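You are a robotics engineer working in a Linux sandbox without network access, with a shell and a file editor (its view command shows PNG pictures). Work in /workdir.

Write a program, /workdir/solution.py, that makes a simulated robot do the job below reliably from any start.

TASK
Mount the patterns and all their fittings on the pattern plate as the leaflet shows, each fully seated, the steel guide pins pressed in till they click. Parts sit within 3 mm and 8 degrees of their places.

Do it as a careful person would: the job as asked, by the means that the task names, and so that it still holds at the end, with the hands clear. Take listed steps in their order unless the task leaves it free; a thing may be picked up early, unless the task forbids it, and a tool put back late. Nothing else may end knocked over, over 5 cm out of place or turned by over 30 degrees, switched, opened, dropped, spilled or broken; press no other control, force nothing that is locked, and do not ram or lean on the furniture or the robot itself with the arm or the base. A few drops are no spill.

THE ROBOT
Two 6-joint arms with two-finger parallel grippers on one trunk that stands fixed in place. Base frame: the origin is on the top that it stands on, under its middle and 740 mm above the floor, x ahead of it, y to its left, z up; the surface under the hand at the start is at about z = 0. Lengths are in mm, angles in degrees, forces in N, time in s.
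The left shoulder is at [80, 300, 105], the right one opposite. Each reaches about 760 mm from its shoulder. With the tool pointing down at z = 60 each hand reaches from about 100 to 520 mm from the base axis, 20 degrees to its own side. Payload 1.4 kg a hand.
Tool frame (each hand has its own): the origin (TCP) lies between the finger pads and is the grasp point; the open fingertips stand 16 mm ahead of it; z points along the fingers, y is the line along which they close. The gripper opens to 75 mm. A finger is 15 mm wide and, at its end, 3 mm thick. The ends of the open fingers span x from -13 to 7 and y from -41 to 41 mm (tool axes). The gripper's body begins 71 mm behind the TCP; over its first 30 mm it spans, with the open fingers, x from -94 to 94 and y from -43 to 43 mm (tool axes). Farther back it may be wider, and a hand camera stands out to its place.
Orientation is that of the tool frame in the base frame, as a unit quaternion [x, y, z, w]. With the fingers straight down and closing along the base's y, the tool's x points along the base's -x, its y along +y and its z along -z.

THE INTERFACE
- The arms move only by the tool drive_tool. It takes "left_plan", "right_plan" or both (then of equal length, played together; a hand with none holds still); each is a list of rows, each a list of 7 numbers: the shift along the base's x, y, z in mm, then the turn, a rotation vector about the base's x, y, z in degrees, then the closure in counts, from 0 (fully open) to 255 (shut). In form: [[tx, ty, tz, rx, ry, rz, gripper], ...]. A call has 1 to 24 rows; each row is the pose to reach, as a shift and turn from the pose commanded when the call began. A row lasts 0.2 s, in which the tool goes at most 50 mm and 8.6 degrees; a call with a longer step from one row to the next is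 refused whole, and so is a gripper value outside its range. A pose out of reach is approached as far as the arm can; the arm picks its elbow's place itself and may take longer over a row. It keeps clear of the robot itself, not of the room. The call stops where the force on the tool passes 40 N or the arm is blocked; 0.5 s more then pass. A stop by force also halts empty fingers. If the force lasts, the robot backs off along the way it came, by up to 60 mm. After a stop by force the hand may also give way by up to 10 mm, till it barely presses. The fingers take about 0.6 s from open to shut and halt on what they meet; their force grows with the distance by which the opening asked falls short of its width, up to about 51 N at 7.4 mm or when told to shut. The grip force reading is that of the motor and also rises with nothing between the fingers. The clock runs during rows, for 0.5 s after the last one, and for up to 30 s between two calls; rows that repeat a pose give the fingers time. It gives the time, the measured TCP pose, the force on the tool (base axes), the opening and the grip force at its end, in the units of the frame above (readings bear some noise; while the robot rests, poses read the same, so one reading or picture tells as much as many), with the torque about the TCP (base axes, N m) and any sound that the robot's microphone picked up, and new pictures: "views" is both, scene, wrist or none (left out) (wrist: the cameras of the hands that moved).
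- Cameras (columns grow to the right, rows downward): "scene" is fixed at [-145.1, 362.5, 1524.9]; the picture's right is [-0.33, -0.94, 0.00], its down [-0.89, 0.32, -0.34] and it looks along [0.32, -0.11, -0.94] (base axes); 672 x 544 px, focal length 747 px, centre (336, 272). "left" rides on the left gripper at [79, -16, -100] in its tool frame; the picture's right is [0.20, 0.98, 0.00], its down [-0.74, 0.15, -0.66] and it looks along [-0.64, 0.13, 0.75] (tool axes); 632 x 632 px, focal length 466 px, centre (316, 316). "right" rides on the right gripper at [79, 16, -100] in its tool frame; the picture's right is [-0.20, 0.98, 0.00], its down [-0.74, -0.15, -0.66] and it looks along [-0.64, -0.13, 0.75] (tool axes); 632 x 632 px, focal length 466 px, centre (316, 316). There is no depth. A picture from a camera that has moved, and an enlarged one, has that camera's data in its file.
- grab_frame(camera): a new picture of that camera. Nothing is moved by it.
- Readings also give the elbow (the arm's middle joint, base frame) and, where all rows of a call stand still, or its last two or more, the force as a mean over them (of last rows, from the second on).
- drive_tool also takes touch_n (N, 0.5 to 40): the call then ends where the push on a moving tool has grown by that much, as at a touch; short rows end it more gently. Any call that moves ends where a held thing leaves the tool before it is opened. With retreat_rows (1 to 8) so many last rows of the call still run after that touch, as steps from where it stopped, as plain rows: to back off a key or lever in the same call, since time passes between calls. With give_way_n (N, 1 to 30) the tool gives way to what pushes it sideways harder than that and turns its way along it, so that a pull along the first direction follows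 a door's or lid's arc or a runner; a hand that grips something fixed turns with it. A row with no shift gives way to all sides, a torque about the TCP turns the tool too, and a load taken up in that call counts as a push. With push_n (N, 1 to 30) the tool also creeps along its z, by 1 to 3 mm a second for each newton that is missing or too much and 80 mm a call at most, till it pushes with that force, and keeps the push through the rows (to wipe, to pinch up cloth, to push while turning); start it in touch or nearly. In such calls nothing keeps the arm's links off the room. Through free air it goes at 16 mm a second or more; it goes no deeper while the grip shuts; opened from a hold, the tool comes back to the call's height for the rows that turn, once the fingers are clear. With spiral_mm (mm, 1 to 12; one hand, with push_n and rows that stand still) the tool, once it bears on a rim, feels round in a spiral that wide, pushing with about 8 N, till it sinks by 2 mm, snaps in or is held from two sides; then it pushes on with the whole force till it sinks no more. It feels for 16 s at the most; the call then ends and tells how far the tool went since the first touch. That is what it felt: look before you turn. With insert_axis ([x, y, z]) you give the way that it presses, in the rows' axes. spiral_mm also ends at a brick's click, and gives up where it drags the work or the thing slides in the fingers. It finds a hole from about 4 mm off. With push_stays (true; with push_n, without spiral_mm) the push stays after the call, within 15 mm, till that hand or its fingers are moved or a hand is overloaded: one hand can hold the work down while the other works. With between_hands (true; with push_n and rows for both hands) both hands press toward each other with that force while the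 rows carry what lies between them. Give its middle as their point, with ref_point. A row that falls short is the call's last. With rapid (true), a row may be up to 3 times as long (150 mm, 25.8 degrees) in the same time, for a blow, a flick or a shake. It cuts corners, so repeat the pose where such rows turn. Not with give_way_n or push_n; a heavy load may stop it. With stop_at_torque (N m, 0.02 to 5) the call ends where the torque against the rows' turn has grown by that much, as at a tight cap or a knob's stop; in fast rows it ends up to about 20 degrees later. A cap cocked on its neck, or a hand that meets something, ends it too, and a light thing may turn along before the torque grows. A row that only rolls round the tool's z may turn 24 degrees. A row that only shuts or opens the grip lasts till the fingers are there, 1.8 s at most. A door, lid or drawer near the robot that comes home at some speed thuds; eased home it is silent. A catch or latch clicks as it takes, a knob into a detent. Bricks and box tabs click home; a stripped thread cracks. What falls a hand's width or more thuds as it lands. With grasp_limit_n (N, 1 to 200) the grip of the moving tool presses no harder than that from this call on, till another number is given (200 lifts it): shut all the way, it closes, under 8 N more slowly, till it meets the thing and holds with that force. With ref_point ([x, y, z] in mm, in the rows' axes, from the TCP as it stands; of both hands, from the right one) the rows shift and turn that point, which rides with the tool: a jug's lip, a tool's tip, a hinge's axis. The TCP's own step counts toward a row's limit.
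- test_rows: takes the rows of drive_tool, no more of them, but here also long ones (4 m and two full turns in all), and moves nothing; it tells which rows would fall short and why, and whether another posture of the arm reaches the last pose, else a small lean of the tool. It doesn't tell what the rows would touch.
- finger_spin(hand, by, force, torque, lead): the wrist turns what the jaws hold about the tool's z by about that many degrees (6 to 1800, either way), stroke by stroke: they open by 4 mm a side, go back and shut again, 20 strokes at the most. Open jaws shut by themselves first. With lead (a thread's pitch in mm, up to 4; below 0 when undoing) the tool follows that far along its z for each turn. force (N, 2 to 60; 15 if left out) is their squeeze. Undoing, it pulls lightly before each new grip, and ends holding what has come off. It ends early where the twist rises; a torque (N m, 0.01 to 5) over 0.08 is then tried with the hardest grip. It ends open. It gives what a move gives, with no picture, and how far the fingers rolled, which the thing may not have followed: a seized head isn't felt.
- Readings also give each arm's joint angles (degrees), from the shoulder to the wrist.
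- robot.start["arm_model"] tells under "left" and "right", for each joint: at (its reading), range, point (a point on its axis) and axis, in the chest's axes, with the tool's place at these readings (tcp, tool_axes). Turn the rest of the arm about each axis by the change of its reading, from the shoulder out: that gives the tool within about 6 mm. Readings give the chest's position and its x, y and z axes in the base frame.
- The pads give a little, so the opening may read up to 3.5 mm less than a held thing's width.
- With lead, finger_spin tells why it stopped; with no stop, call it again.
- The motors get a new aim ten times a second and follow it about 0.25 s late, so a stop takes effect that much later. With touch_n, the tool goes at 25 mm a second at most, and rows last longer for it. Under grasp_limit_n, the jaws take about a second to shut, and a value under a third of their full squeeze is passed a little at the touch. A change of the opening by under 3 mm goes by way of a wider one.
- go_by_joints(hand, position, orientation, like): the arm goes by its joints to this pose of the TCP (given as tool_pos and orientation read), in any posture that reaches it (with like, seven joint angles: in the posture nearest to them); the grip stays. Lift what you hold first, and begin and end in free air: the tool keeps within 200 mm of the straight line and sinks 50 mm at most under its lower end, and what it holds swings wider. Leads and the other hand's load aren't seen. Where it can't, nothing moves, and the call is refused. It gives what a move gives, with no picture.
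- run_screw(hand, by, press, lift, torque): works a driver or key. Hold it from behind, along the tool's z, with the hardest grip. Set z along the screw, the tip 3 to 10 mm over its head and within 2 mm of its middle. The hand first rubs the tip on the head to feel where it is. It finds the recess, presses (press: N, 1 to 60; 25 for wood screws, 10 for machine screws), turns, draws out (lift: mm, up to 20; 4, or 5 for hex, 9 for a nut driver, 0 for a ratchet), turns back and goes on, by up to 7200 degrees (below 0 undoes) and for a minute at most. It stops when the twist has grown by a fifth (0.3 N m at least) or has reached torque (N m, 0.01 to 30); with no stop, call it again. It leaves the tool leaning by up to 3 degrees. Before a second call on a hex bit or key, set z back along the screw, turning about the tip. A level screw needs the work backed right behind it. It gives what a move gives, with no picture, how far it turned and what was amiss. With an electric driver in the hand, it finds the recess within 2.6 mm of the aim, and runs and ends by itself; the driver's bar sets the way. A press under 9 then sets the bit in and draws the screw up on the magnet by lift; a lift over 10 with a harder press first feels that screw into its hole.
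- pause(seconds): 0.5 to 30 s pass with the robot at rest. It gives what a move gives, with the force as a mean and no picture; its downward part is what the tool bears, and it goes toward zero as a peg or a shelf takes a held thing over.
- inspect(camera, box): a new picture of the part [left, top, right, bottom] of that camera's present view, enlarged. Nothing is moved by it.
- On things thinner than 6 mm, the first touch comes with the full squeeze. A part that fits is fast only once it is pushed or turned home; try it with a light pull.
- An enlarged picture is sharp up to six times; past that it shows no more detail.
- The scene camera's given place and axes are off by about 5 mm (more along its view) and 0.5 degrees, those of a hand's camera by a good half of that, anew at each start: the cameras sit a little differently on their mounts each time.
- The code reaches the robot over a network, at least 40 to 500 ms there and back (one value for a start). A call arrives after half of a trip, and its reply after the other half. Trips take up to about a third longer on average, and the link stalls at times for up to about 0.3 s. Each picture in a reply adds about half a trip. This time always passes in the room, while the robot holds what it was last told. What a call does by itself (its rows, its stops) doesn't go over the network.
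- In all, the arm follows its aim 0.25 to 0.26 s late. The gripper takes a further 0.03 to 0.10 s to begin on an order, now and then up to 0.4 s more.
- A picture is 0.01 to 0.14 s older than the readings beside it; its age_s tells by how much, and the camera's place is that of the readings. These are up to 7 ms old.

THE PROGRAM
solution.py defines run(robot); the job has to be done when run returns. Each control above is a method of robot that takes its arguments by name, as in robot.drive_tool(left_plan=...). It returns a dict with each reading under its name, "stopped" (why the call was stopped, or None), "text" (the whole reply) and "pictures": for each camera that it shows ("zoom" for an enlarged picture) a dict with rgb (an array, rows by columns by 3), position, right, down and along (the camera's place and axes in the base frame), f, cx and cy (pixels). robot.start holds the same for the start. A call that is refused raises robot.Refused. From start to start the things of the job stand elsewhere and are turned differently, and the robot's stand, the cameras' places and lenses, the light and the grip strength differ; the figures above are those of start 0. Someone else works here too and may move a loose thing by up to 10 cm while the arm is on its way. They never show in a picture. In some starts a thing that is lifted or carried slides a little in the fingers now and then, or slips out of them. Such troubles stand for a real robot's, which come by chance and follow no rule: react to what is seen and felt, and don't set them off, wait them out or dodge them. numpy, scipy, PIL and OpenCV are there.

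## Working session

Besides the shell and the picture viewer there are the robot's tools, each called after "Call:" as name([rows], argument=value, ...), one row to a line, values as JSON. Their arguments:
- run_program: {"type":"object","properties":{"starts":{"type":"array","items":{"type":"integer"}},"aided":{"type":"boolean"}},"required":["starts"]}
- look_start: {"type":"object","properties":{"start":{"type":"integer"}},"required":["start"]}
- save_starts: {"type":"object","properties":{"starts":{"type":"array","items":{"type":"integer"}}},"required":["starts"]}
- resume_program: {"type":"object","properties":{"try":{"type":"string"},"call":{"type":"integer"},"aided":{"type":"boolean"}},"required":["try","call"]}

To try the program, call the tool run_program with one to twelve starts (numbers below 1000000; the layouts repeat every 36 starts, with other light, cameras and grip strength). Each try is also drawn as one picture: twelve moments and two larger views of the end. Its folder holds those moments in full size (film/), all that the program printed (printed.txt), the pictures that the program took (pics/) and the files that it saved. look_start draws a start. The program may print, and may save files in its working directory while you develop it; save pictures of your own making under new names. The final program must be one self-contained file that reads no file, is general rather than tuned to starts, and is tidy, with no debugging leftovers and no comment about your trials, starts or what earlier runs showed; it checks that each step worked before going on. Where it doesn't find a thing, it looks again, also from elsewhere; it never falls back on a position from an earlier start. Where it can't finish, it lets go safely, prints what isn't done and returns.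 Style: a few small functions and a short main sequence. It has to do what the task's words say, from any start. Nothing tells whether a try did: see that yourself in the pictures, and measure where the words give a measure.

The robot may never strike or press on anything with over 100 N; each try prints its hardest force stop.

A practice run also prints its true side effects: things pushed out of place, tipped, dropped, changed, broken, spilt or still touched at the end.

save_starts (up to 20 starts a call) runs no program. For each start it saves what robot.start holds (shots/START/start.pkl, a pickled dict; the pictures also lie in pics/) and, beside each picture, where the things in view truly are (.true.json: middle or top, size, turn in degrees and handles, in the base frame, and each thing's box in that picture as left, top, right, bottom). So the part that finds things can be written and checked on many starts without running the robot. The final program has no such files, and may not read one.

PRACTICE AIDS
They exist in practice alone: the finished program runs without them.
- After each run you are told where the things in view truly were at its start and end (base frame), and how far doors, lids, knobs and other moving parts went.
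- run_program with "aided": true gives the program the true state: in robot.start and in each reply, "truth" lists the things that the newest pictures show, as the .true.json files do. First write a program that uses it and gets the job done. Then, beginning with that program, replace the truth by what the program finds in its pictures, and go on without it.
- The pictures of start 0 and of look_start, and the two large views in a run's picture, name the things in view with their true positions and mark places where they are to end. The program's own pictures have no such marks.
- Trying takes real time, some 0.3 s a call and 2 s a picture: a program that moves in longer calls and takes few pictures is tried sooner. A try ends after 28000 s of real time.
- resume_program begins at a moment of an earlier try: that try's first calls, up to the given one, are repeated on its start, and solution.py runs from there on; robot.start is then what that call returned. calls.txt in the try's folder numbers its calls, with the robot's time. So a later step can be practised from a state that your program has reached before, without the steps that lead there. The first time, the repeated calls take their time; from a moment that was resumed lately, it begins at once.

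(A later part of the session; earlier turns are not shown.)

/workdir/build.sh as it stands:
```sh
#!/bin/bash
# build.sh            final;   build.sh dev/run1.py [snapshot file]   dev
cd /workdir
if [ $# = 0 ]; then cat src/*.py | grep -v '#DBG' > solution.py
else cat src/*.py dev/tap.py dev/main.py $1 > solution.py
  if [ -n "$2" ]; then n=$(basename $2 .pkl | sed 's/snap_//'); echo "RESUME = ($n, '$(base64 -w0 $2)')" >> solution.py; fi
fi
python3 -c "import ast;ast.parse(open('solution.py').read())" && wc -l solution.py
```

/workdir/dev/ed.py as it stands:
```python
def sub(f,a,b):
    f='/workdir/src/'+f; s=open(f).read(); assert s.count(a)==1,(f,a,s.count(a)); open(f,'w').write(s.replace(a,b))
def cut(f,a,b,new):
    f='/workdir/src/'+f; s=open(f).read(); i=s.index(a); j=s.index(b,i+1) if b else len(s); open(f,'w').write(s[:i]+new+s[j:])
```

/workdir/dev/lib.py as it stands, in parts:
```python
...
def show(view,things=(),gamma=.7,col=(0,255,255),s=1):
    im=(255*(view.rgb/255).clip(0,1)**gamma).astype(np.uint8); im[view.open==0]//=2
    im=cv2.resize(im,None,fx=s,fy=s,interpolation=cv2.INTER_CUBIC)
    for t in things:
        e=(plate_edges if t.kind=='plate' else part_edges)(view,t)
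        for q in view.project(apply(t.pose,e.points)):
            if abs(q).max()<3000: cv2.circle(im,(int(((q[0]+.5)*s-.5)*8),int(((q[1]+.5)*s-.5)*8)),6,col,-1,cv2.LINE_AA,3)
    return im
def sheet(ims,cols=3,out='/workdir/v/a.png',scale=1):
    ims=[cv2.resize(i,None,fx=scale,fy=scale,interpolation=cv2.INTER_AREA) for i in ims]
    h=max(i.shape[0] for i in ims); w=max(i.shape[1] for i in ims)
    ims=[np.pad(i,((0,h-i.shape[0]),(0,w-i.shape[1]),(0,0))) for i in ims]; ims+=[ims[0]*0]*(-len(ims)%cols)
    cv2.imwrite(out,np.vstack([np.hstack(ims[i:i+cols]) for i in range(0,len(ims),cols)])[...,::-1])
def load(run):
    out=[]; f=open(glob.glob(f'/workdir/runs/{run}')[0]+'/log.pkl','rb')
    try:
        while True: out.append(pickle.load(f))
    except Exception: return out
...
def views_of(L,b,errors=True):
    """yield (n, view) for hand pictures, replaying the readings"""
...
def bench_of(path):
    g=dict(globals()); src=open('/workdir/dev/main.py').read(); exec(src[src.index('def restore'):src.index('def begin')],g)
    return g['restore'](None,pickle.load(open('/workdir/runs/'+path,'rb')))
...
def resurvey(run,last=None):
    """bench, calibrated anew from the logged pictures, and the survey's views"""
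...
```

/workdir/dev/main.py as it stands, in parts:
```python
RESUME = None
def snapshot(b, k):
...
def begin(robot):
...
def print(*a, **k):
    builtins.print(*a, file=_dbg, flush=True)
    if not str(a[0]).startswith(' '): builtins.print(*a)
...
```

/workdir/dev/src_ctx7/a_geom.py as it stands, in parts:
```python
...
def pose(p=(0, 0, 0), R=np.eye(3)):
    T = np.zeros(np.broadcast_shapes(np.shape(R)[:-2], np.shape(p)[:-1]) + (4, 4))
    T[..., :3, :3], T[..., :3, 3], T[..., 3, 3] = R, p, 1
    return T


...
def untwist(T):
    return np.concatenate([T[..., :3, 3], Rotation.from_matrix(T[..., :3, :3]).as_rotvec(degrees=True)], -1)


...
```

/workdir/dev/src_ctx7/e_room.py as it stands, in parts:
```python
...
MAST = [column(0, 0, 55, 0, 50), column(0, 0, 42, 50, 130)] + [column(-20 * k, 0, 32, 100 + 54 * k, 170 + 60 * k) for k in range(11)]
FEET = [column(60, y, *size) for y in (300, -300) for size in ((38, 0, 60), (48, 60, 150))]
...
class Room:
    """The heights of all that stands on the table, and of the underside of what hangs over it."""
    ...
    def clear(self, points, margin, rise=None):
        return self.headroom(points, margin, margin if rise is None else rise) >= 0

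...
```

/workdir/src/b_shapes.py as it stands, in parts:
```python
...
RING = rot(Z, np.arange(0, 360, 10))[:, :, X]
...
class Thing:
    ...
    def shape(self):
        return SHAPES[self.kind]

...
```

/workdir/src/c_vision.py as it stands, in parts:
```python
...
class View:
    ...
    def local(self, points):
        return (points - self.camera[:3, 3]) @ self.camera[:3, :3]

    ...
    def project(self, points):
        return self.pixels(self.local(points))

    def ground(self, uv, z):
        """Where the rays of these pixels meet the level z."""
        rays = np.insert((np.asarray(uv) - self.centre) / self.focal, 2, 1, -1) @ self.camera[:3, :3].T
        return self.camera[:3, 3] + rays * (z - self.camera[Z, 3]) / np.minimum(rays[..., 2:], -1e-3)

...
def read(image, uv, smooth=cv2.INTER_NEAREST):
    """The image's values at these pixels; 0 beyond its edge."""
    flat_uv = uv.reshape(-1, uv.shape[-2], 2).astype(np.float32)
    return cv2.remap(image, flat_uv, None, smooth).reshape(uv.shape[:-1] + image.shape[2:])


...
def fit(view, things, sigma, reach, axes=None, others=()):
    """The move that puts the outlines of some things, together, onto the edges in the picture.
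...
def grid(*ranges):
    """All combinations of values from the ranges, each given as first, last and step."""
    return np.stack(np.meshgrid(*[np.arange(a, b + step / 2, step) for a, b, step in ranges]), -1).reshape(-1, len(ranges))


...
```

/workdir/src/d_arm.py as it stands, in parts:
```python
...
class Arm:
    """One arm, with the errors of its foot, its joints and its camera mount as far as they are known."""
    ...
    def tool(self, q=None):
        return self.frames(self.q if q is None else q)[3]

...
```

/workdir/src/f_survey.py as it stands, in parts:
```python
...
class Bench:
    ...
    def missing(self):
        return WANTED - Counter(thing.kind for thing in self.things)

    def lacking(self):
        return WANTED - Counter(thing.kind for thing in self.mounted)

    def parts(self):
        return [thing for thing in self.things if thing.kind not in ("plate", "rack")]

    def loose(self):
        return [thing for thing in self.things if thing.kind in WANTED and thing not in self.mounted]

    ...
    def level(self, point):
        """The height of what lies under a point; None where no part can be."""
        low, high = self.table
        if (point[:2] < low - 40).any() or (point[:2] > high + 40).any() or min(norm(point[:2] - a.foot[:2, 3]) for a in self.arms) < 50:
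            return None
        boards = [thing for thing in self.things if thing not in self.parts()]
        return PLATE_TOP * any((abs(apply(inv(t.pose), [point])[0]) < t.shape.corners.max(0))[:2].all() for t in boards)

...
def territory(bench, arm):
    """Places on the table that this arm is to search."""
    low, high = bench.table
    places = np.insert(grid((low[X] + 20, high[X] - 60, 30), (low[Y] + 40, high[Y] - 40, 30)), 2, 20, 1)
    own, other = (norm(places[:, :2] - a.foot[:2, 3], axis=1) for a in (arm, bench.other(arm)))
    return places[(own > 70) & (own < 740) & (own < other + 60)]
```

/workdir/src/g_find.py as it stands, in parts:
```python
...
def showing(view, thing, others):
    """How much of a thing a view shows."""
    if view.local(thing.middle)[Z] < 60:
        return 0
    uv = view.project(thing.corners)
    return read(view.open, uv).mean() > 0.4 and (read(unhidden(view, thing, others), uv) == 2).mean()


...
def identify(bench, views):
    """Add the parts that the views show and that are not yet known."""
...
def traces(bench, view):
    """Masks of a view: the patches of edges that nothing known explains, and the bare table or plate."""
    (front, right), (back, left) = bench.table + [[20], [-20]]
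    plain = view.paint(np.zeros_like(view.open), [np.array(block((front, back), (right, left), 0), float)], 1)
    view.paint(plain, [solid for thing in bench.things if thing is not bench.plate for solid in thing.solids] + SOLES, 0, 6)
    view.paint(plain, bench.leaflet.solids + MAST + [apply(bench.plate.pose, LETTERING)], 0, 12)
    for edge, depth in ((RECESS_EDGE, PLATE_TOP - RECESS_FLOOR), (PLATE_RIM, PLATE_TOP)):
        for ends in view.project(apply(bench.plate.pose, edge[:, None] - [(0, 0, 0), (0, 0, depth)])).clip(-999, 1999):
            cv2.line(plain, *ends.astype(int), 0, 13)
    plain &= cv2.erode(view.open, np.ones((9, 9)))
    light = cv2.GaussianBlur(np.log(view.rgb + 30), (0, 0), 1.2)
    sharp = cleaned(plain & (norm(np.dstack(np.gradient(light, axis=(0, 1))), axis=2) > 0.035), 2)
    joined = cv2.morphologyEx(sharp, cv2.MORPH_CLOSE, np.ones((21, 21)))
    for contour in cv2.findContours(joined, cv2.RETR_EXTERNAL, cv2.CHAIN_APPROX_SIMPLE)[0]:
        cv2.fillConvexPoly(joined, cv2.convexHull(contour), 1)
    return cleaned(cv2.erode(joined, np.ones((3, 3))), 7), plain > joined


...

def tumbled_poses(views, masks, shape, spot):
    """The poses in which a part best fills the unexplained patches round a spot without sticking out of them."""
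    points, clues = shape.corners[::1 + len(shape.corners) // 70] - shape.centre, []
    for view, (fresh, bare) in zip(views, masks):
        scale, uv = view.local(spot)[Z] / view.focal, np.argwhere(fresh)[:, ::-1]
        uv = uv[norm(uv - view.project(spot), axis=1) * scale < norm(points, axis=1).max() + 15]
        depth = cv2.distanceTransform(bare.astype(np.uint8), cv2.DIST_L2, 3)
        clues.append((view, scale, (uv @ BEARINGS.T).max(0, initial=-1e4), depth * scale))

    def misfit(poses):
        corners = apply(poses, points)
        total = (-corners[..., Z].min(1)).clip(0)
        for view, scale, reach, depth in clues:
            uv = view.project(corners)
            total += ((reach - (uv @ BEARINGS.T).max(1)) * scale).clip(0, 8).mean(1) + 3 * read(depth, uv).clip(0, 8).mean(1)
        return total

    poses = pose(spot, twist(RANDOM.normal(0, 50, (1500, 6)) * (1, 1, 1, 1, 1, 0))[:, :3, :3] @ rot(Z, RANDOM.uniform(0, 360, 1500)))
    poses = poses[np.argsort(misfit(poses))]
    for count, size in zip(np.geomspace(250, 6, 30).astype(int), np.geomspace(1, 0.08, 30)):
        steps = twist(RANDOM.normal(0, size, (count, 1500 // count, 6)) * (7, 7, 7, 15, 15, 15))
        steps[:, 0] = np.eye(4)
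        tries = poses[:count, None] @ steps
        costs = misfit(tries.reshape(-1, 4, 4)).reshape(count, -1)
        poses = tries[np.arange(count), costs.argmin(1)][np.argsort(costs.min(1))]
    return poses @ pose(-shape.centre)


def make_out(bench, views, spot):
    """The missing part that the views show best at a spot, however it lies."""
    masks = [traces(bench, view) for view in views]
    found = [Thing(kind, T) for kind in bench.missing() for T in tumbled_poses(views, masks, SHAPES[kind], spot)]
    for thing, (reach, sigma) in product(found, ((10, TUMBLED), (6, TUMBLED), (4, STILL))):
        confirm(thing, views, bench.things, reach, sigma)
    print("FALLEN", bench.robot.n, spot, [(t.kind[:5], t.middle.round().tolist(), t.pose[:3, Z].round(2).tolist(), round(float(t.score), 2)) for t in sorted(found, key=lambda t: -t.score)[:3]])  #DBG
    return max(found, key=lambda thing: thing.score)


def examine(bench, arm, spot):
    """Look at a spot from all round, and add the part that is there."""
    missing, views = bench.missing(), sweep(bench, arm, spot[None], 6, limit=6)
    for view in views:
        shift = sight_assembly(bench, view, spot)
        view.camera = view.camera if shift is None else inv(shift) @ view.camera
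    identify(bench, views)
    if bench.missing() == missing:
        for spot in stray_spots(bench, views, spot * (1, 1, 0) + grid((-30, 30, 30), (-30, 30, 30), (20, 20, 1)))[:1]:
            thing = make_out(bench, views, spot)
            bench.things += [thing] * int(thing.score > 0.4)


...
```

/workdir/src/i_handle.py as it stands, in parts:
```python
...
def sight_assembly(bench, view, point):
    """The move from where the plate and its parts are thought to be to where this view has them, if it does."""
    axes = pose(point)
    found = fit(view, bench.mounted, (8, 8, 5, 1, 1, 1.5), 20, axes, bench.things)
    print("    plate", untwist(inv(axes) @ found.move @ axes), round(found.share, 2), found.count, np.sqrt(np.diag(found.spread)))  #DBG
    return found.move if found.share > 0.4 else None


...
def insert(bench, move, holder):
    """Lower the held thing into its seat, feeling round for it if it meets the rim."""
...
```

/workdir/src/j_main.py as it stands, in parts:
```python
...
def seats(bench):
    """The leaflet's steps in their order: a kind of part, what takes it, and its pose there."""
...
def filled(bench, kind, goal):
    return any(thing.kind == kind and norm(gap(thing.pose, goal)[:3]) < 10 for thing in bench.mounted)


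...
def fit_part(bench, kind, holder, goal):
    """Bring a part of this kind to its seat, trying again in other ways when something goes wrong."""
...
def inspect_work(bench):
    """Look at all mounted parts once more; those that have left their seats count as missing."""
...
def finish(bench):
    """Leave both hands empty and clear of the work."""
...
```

View /workdir/v/a.png

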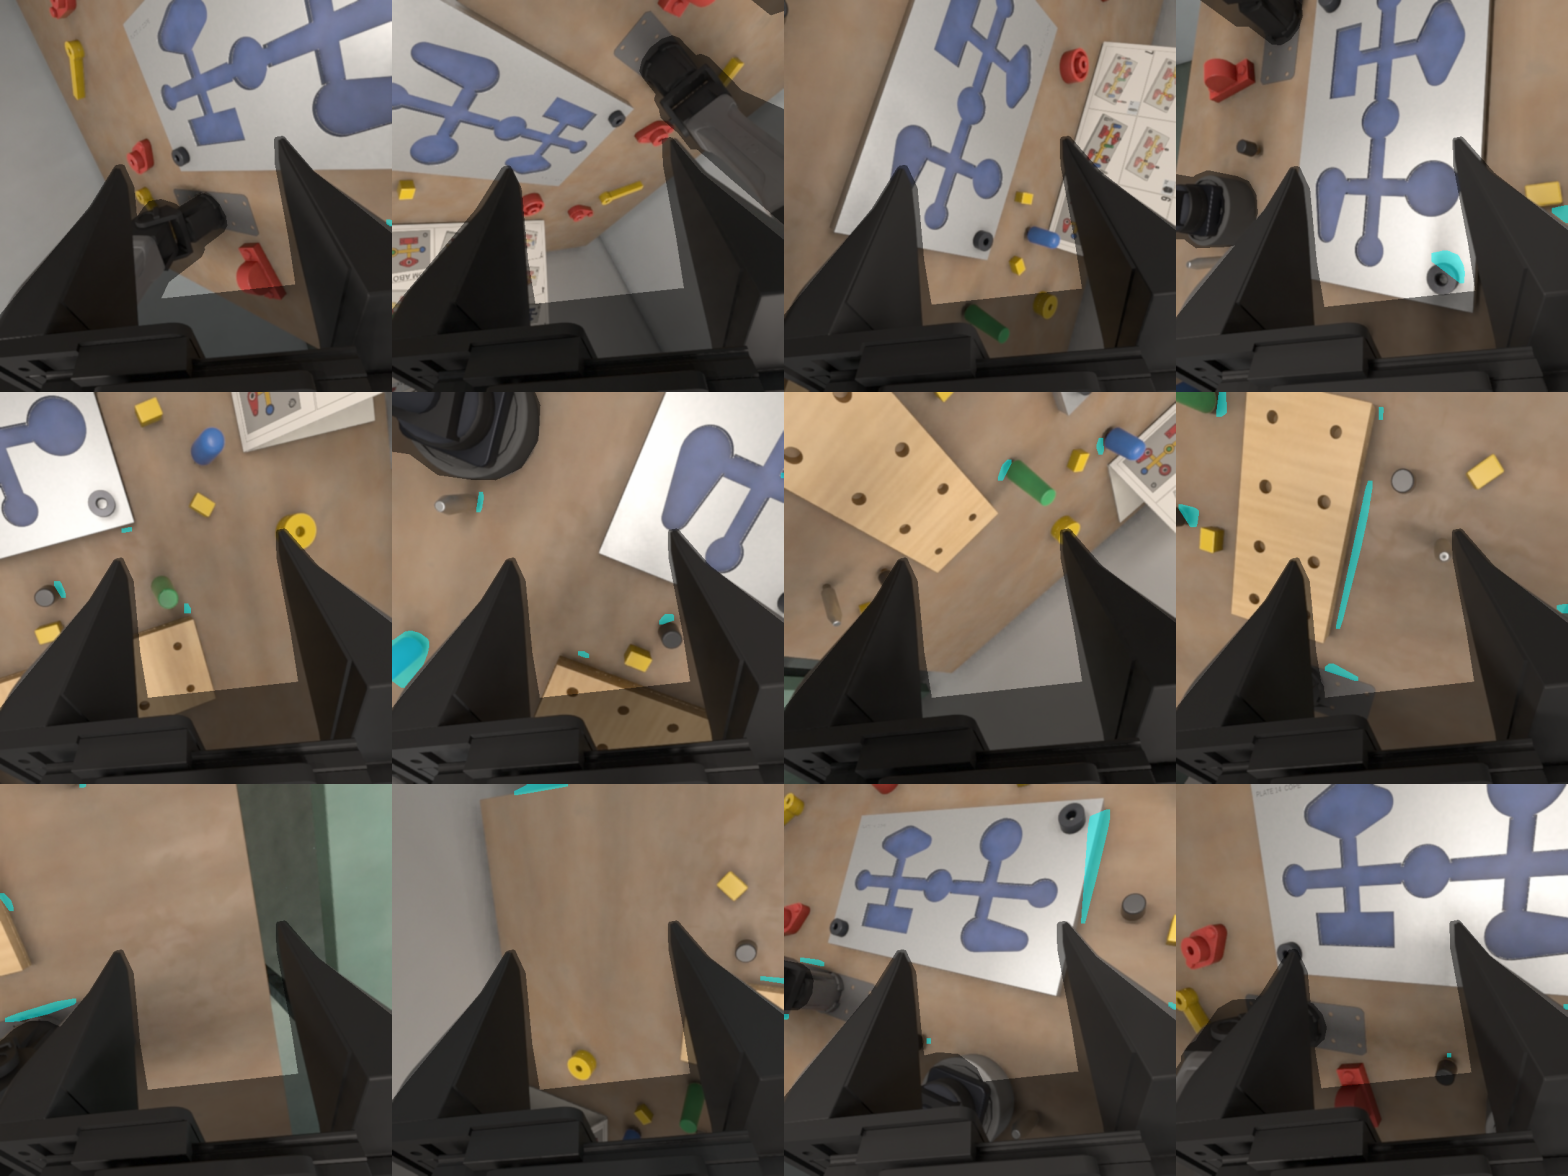

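```bash
cd /workdir; python3 - <<'EOF'
exec(open('dev/ed.py').read())
cut('g_find.py','    joined = cv2.morphologyEx(sharp','def tumbled_poses','''    joined, fresh = cv2.morphologyEx(sharp, cv2.MORPH_CLOSE, np.ones((21, 21))), np.zeros_like(plain)
    for contour in cv2.findContours(joined, cv2.RETR_EXTERNAL, cv2.CHAIN_APPROX_SIMPLE)[0]:
        middle, size, _ = cv2.minAreaRect(contour)
        if (min(size) - 4) * view.local(view.ground(middle, 10))[Z] / view.focal > 11:
            cv2.fillConvexPoly(fresh, cv2.convexHull(contour), 1)
    return cv2.erode(fresh, np.ones((3, 3))), plain > (joined | fresh)


def stray_spots(bench, views, places):
    """The middles of the spaces round the places that several views show filled by something unknown, the surest first."""
    points = places[:, None] + grid((-10, 10, 10), (-10, 10, 10), (-12, 44, 8))
    votes = sum(read(np.subtract(*traces(bench, view), dtype=np.float32), view.project(points))
                * (view.local(points)[..., Z] > 60) for view in views) + np.zeros(points.shape[:2])
    free = Room(MAST + FEET + [solid for thing in bench.things for solid in thing.solids]).clear(points[:, :, None], 2, 0)
    points, votes, spots = points[free & (votes >= 2)], votes[free & (votes >= 2)], []
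    while len(votes):
        near = norm((points - points[votes.argmax()])[:, :2], axis=1) < 60
        spots.append(np.average(points[near], 0, (votes[near] / votes.max()) ** 4))
        if len(spots) < 7: print("    spot", spots[-1].round(), votes.max(), near.sum())  #DBG
        points, votes = points[~near], votes[~near]
    return spots


''')
EOF
cat > dev/x1.py <<'EOF'
exec(open('/workdir/dev/lib.py').read())
t0=time.time()
for run,last in (('038_start8',97),('038_start20',101),('038_start12',99)):
    b,V=resurvey(run,last)
    identify(b,V[::-1]); print(run,len(V),'missing',b.missing(),round(time.time()-t0))
    for kind in ('guide pin','core print'):
        t=[t for t in b.things if t.kind==kind][0]; b.things.remove(t); print('removed',kind,t.middle)
    for arm in b.arms:
        print(arm.name); stray_spots(b,V,territory(b,arm))
EOF
python3 dev/x1.py
```

```text
038_start8 43 missing Counter() 28
removed guide pin [ 268.33 -491.79   32.  ]
removed core print [ 346.5  -549.69   15.5 ]
left
    spot [185. 395.  12.] 3.0 23
    spot [114. 170.  19.] 2.0 5
    spot [229. 424.  22.] 2.0 10
right
    spot [ 347. -546.   18.] 6.0 61
    spot [ 266. -495.   26.] 6.0 48
    spot [ 261. -268.   12.] 6.0 9
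    spot [ 134. -348.   33.] 3.0 26
    spot [ 400. -230.    8.] 3.0 1
    spot [ 320. -472.   37.] 2.0 5
038_start20 44 missing Counter({'riser pin': 1}) 62
removed guide pin [ 301.2  -422.39   32.  ]
removed core print [ 249.43 -122.37   15.5 ]
left
    spot [ 40. 110.   8.] 2.0 1
    spot [165. 488.  11.] 2.0 6
right
    spot [ 249. -123.   16.] 14.0 48
    spot [ 305. -421.   28.] 4.0 42
    spot [ -22. -264.   18.] 2.0 19
    spot [  -2. -227.   46.] 2.0 30
    spot [348. -70.  11.] 2.0 5
038_start12 44 missing Counter() 100
removed guide pin [  84.06 -120.71   32.  ]
removed core print [ 224.47 -359.6    15.5 ]
left
    spot [254. 118.  15.] 3.0 16
    spot [335. 120.  24.] 2.0 2
    spot [319. 243.  15.] 2.0 9
    spot [  4. 350.  11.] 2.0 8
    spot [136. 450.  17.] 2.0 8
right
    spot [ 224. -359.   16.] 7.0 53
    spot [  86. -116.   18.] 7.0 38
    spot [ 539. -350.    8.] 3.0 5
```

```bash
cd /workdir; python3 - <<'EOF'
exec(open('dev/ed.py').read())
cut('g_find.py','        spots.append(np.average','def tumbled_poses','''        spots.append((votes[near].sum(), np.average(points[near], 0, (votes[near] / votes.max()) ** 4)))
        points, votes = points[~near], votes[~near]
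    print("    spots", [(int(n), p.round().tolist()) for n, p in sorted(spots, key=lambda entry: -entry[0])[:5]])  #DBG
    return [spot for support, spot in sorted(spots, key=lambda entry: -entry[0]) if support > 15]


''')
EOF
ls runs/038_start10; grep -n "grab_frame" runs/038_start10/calls.txt | sed -n '44,200p' | cut -c1-60 | tr '\n' ';'; dev/d.sh 038_start10 | tail -40
```

```text
calls.txt
dbg.txt
film
film.png
fits.pkl
log.pkl
pics
printed.txt
snap_136.pkl
snap_98.pkl
solution.py
95:95 196.7 s grab_frame;98:98 203.8 s grab_frame;112:112 233.7 s grab_frame;114:114 235.9 s grab_frame;122:122 247.8 s grab_frame;124:124 252.3 s grab_frame;127:127 256.7 s grab_frame;136:136 272.5 s grab_frame;162:162 284.0 s grab_frame;165:165 287.2 s grab_frame;173:173 299.1 s grab_frame;175:175 304.6 s grab_frame;178:178 310.1 s grab_frame;187:187 326.4 s grab_frame;189:189 329.4 s grab_frame;191:191 331.9 s grab_frame;193:193 335.0 s grab_frame;198:198 345.6 s grab_frame;200:200 350.7 s grab_frame;202:202 353.8 s grab_frame;204:204 358.9 s grab_frame;206:206 362.4 s grab_frame;208:208 366.2 s grab_frame;210:210 369.7 s grab_frame;212:212 372.7 s grab_frame;215:215 380.1 s grab_frame;217:217 385.1 s grab_frame;219:219 388.3 s grab_frame;222:222 395.2 s grab_frame;224:224 399.0 s grab_frame;227:227 408.7 s grab_frame;231:231 417.2 s grab_frame;survey 98 29 Counter() [('wheel pattern', 0.68)]
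special [('core print', array([150., 266.,  16.]))]
  flange pattern [119. 524.  17.] up 1.0 left c0.0 w38.0 tilt 0 pad [ 0.  0. 26.] final True [414. 300.] call 109 q [ 84.  -2. 127.  56.   0. -68.]
    take [-0.1  0.1  0.3  0.2  0.3 -0.2] 0.9 [-0.1  0.2  0.   0.   0.  -0.3]
    grip 36.9 38.0 [ 0.  -0.4 -0.   0.  -0.1 -0.2] [-0.2, 0.8, -0.1]
   peck 130 6 (0, 0) [ 0.2 -0.4  9.3] [-0.5  0.7  2.1] [-0.9  1.2  0.   0.2  0.2 -0. ] [-0.2, 0.3, 1.6]
   check 136 flange pattern [ 0.1 -0.5  0.2  0.6 -0.2 -0.3] 0.7 99 1
  core print [150. 266.  16.] up 1.0 left c5.0 w22.0 tilt -20 pad [ 0.  0. 21.] final True [414. 300.] call 157 q [ -2.  -5. 139.  67.   7. -17.]
    take [-0.1 -0.1  1.4  0.1  0.2 -0.1] 0.92 [-0.5 -0.3 -0.   0.   0.   1.1]
    grip 20.5 22.0 [-0.1  0.5 -0.3  0.1  0.   0.3] [0.6, 1.1, -0.7]
   slid? 175 [ -5.9   2.6   3.8  -0.7 -17.4  -2.3] 29 12 42 5
    holder [ 0.2  0.1  0.1  0.  -0.  -0.2] 0.99 96
    holder [-0.1 -0.   0.1 -0.  -0.  -0.3] 0.99 77
   peck 181 11 (0, 0) [-0.3 -0.3 13.2] [ 0.7 -0.3  7.4] [ 0.3 -1.2  2.7  0.4 -0.2 -0.2] [-0.3, -0.9, 3.5]
   check 187 core print [-4.1 -3.  -0.7  0.3 -0.4 -0.1] -0.6 14 37
   check 189 core print [-0. -0. -0. -0.  0. -0.] -0.0 0 49
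   check 191 core print [ 0.  0. -0. -0. -0.  0.] -0.0 0 54
   check 193 core print [ 0.  0. -0. -0.  0.  0.] -0.0 0 51
FAILURE 193 core print it does not sit in its seat
FALLEN 215 core print [366.2 319.8  19.3] [413.2 266.1  24.6] [0.25, 0.87, 0.42] [0.0, 0.0, 0.0, 0.0, 0.0, 0.0]
    new core print [367.3 213.3  31.2] 0.5 -0.1
  core print [367. 213.  31.] up -0.1 left c7.5 w22.0 tilt -50 pad [ 0.  0. 22.] final True [414. 300.] call 224 q [-33.  13. 114.  55. -42. -92.]
    gone core print [367.3 213.3  31.2] 0.22
    new core print [355.5 207.8  31.2] 0.56 -0.1
FAILURE 227 core print it is not where it was
  core print [356. 208.  31.] up -0.1 left c47.1 w22.0 tilt -3 pad [ 0.  0. 20.] final False [300. 487.] call 229 q [-14.  24.  96.  65.   2. -14.]
    gone core print [355.5 207.8  31.2] 0.25
FAILURE 231 core print it is not where it was
A core print could not be mounted: it does not sit in its seat; it is not where it was.
DONE ['flange pattern']
```

```bash
cd /workdir; cat > dev/x1.py <<'EOF'
exec(open('/workdir/dev/lib.py').read())
t0=time.time()
b=bench_of('038_start10/snap_136.pkl'); L=load('038_start10')
class R: n=0
b.robot=R
t=min((t for t in b.loose() if t.kind=='core print'),key=lambda t:norm(t.middle-(150,266,16))); b.things.remove(t)
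V=[v for v in views_of(L,b) if 187<=v.n<=231]
print([v.n for v in V], b.missing())
spots=stray_spots(b,[v for v in V if v.n<=204],np.insert(grid((300,520,30),(180,400,30)),2,20,1))
spot=spots[0]
V=[v for v in V if showing(v,Thing('core print',pose(spot-(0,0,15))),b.things)>.7]; print([v.n for v in V])
V=V[-6:]
for v in V:
    shift=sight_assembly(b,v,spot); v.camera=v.camera if shift is None else inv(shift)@v.camera
n=len(b.things); identify(b,V); print(b.things[n:]); del b.things[n:]
spot=stray_spots(b,V,spot*(1,1,0)+grid((-30,30,30),(-30,30,30),(20,20,1)))[0]
for _ in range(3):
    th=make_out(b,V,spot); print(time.time()-t0)
ims=[]
for v in V:
    im=show(v,[th],s=3); c=(v.project(th.middle[None])[0].clip(70,560)).astype(int); ims.append(im[(c[1]-70)*3:(c[1]+70)*3,(c[0]-70)*3:(c[0]+70)*3])
sheet(ims,cols=3)
EOF
python3 dev/x1.py
```

```text
[187, 189, 191, 193, 198, 200, 202, 204, 206, 208, 210, 212, 215, 217, 219, 222, 224, 227, 231] Counter({'core print': 1})
    spots [(150, [358.0, 214.0, 33.0])]
[]
[]
    spots []Traceback (most recent call last):
  File "/workdir/dev/x1.py", line 16, in <module>
    spot=stray_spots(b,V,spot*(1,1,0)+grid((-30,30,30),(-30,30,30),(20,20,1)))[0]
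         ~~~~~~~~~~~~~~~~~~~~~~~~~~~~~~~~~~~~~~~~~~~~~~~~~~~~~~~~~~~~~~~~~~~~~^^^
IndexError: list index out of range
```

View /workdir/v/a.png

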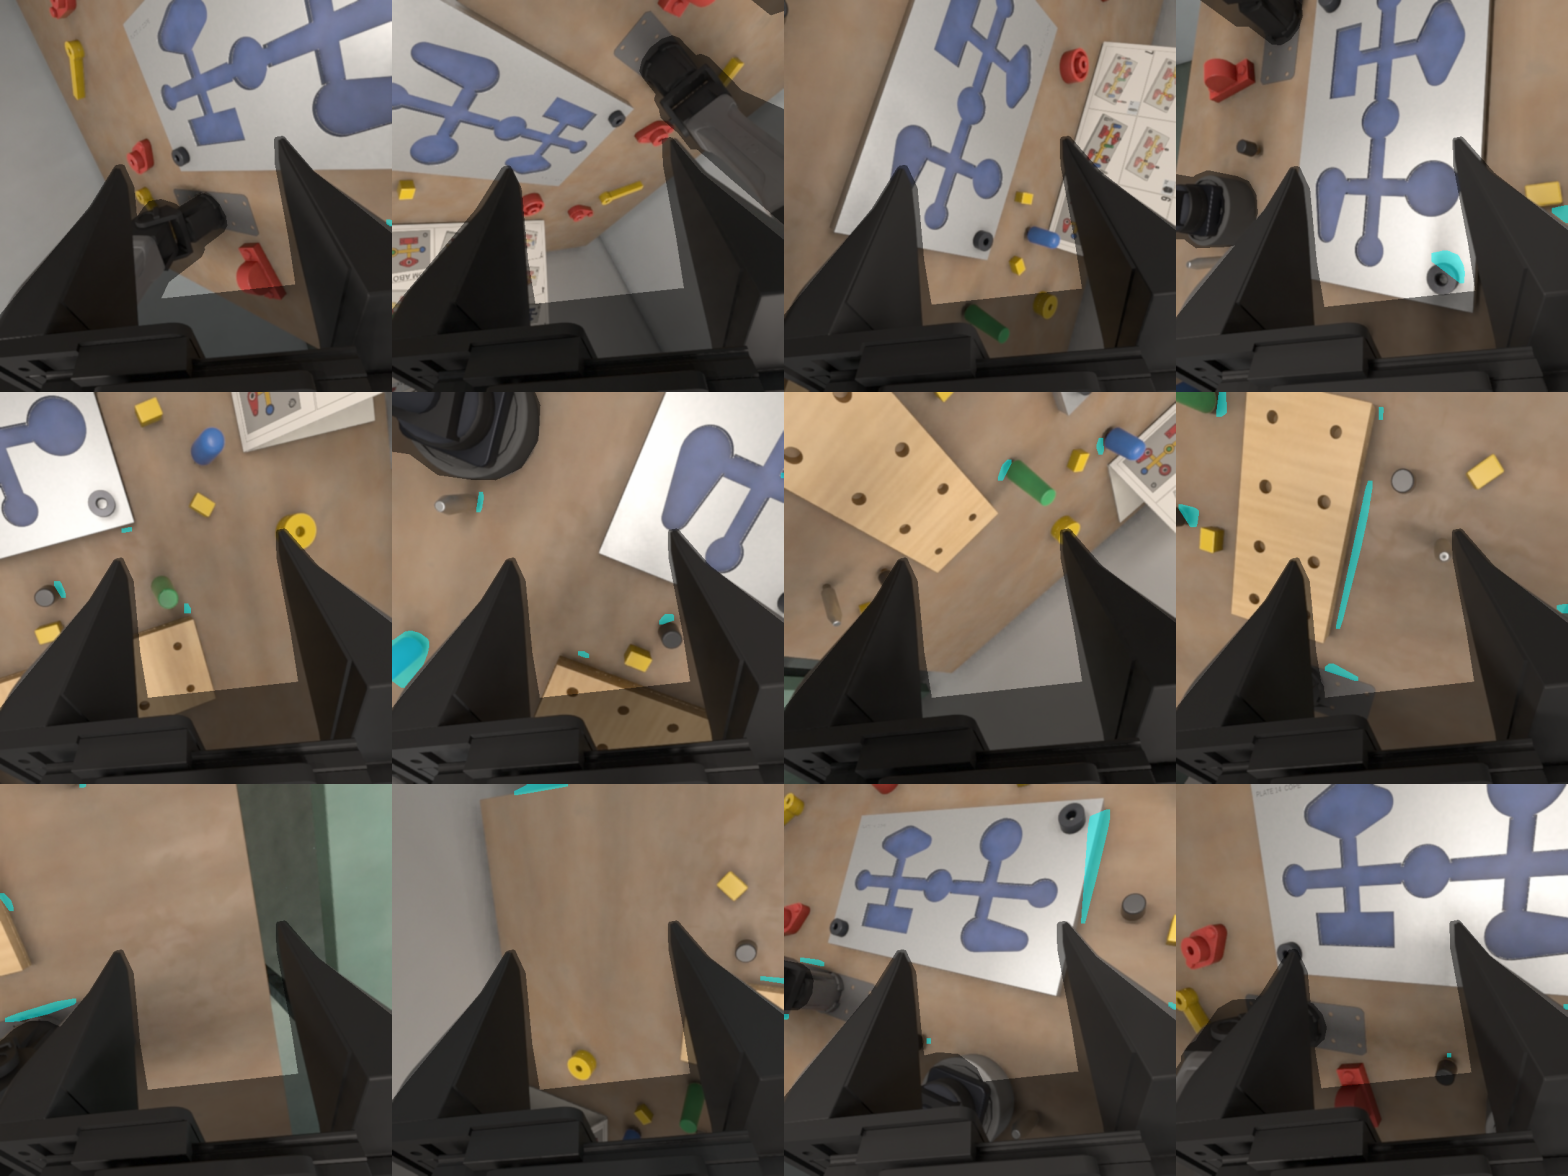

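```bash
cd /workdir; python3 - <<'EOF'
exec(open('dev/ed.py').read())
sub('g_find.py','''    found = [Thing(kind, T) for kind in bench.missing()''','''    floor = max(bench.level(spot + 20 * way) or 0 for way in RING[::9]) - 1.5
    found = [Thing(kind, T, floor) for kind in bench.missing()''')
EOF
sed -i "s/Thing('core print',pose(spot-(0,0,15)))/Thing('core print',pose(spot-(0,0,15)),19)/" dev/x1.py; python3 dev/x1.py
```

```text
[187, 189, 191, 193, 198, 200, 202, 204, 206, 208, 210, 212, 215, 217, 219, 222, 224, 227, 231] Counter({'core print': 1})
    spots [(150, [358.0, 214.0, 33.0])]
[193, 198, 200, 202, 204, 206, 208, 210, 212, 215, 217, 219, 222, 224, 227, 231]
    plate [-0.2  -0.23 -0.02 -0.09 -0.17  0.06] 0.98 303 [0.08 0.1  0.25 0.15 0.17 0.04]
    plate [-0.05 -0.39 -0.2  -0.06  0.12  0.04] 0.99 564 [0.07 0.09 0.19 0.08 0.13 0.03]
    plate [-0.27 -1.09  0.25 -0.06 -0.13 -0.14] 0.98 529 [0.14 0.08 0.14 0.05 0.07 0.04]
    plate [ 0.89 -0.15  0.12 -0.12 -0.21  0.12] 0.98 457 [0.08 0.13 0.14 0.05 0.07 0.03]
    plate [-0.97  0.56  0.63  0.21  0.07 -0.03] 0.95 282 [0.12 0.26 0.18 0.06 0.07 0.06]
    plate [ 0.22  0.02  0.56 -0.19 -0.09  0.13] 0.95 348 [0.06 0.09 0.16 0.06 0.1  0.04]
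[]
    spots [(171, [358.0, 213.0, 31.0])]
FALLEN 0 [358.25 213.24  31.25] [('core ', [360.0, 212.0, 26.0], [0.69, -0.52, 0.5], 0.81), ('core ', [360.0, 212.0, 26.0], [0.69, -0.52, 0.51], 0.8), ('core ', [360.0, 212.0, 26.0], [0.69, -0.52, 0.5], 0.79)]
7.848784685134888
FALLEN 0 [358.25 213.24  31.25] [('core ', [360.0, 212.0, 26.0], [0.69, -0.52, 0.5], 0.8), ('core ', [360.0, 212.0, 26.0], [0.69, -0.52, 0.5], 0.79), ('core ', [360.0, 212.0, 26.0], [0.69, -0.52, 0.5], 0.79)]
10.045072078704834
FALLEN 0 [358.25 213.24  31.25] [('core ', [360.0, 212.0, 26.0], [0.69, -0.52, 0.5], 0.81), ('core ', [360.0, 212.0, 26.0], [0.69, -0.52, 0.5], 0.8), ('core ', [360.0, 212.0, 26.0], [0.69, -0.52, 0.5], 0.8)]
12.17824387550354
```

View /workdir/v/a.png

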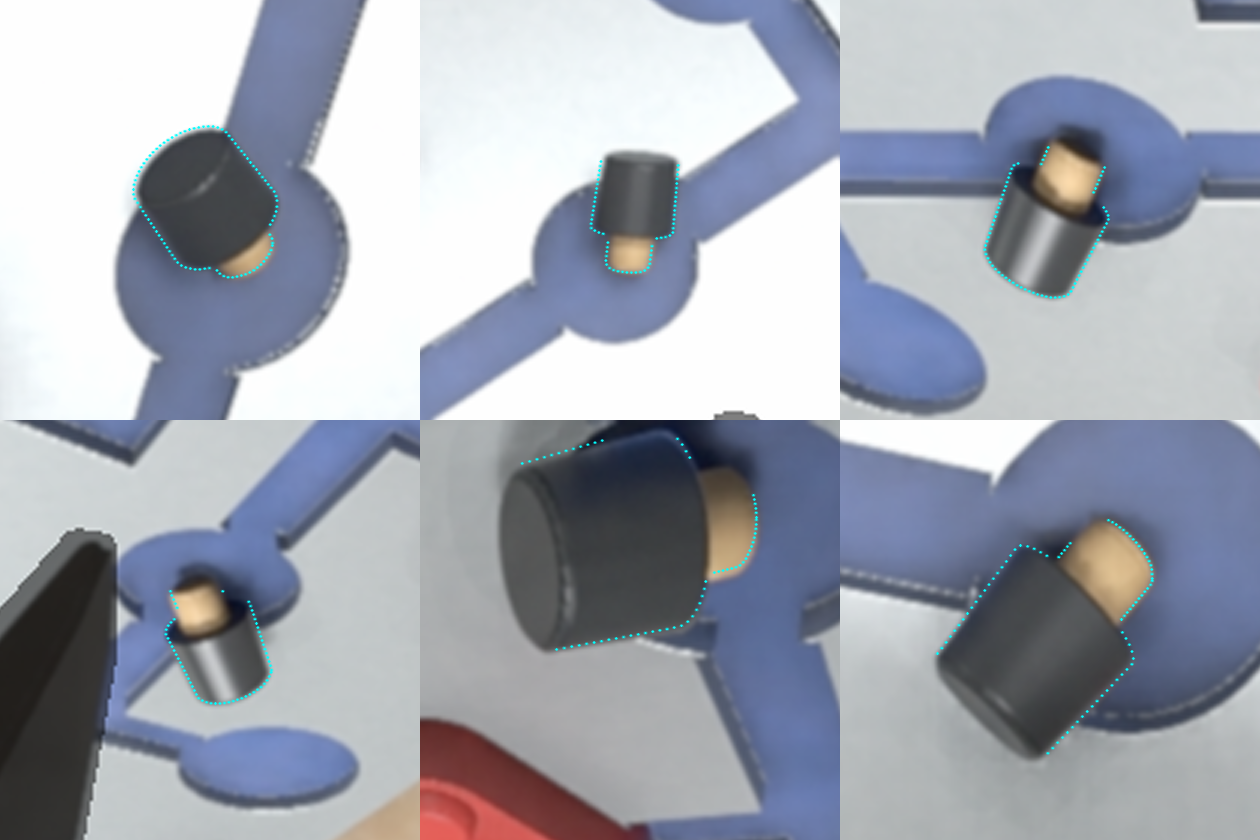

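```bash
cd /workdir; python3 - <<'EOF'
exec(open('dev/ed.py').read())
sub('g_find.py','''        shift = sight_assembly(bench, view, spot)
        view.camera = view.camera if shift is None else inv(shift) @ view.camera
''','''        known = fit(view, [bench.plate] + bench.parts(), (4, 4, 3, 1, 1, 1), 16, pose(spot), bench.things)
        print("    examine", spot.round(), untwist(inv(pose(spot)) @ known.move @ pose(spot)), known.count, known.misses)  #DBG
        view.camera = inv(known.move) @ view.camera if known.share > 0.5 and known.count > 40 else view.camera
''')
EOF
cat > dev/run_drop.py <<'EOF'
_drive = Arm.drive
DROP = [False]
def drive(self, path):
    import sys
    if DROP[0] and self.held and sys._getframe(2).f_code.co_name == 'travel':
        DROP[0] = False
        k = max(1, int(len(path) * DRNG.uniform(0.15, 0.85)))
        held, self.held = self.held, None
        _drive(self, path[:k]); w = self.width
        self.opening = min(w + 12, 75); _drive(self, np.array([self.aim] * 2))
        print("TESTDROP", self.robot.n, held.kind, self.tool()[:3, 3].round())
        self.opening = 0; self.held = held
        return _drive(self, path[k:] if len(path) > k + 3 else np.array([self.aim] * 4))
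    return _drive(self, path)
Arm.drive = drive
def run(robot):
    global DRNG
    b, k0 = begin(robot)
    DRNG = np.random.default_rng(int(abs(b.plate.pose[0, 3] * 7 + b.plate.pose[1, 3])))
    drops = {DRNG.integers(0, 4), DRNG.integers(4, 11), DRNG.integers(11, 19)} if not RESUME else set()
    for again in range(2):
        for k, (kind, holder, goal) in enumerate(seats(b)):
            if not filled(b, kind, goal):
                if not any(a.held for a in b.arms): snapshot(b, k)
                DROP[0] = k in drops and not again
                fit_part(b, kind, holder, goal)
        finish(b)
        snapshot(b, 19)
        inspect_work(b)
        if not b.lacking() or again or len(b.lacking()) > 0 and b.robot.n > 1300: break
    finish(b)
    import time
    print("DONE", dict(b.lacking()), "cpu", round(time.process_time()))
PATIENCE = 2
EOF
./build.sh dev/run_drop.py
```

```text
2073 solution.py
```

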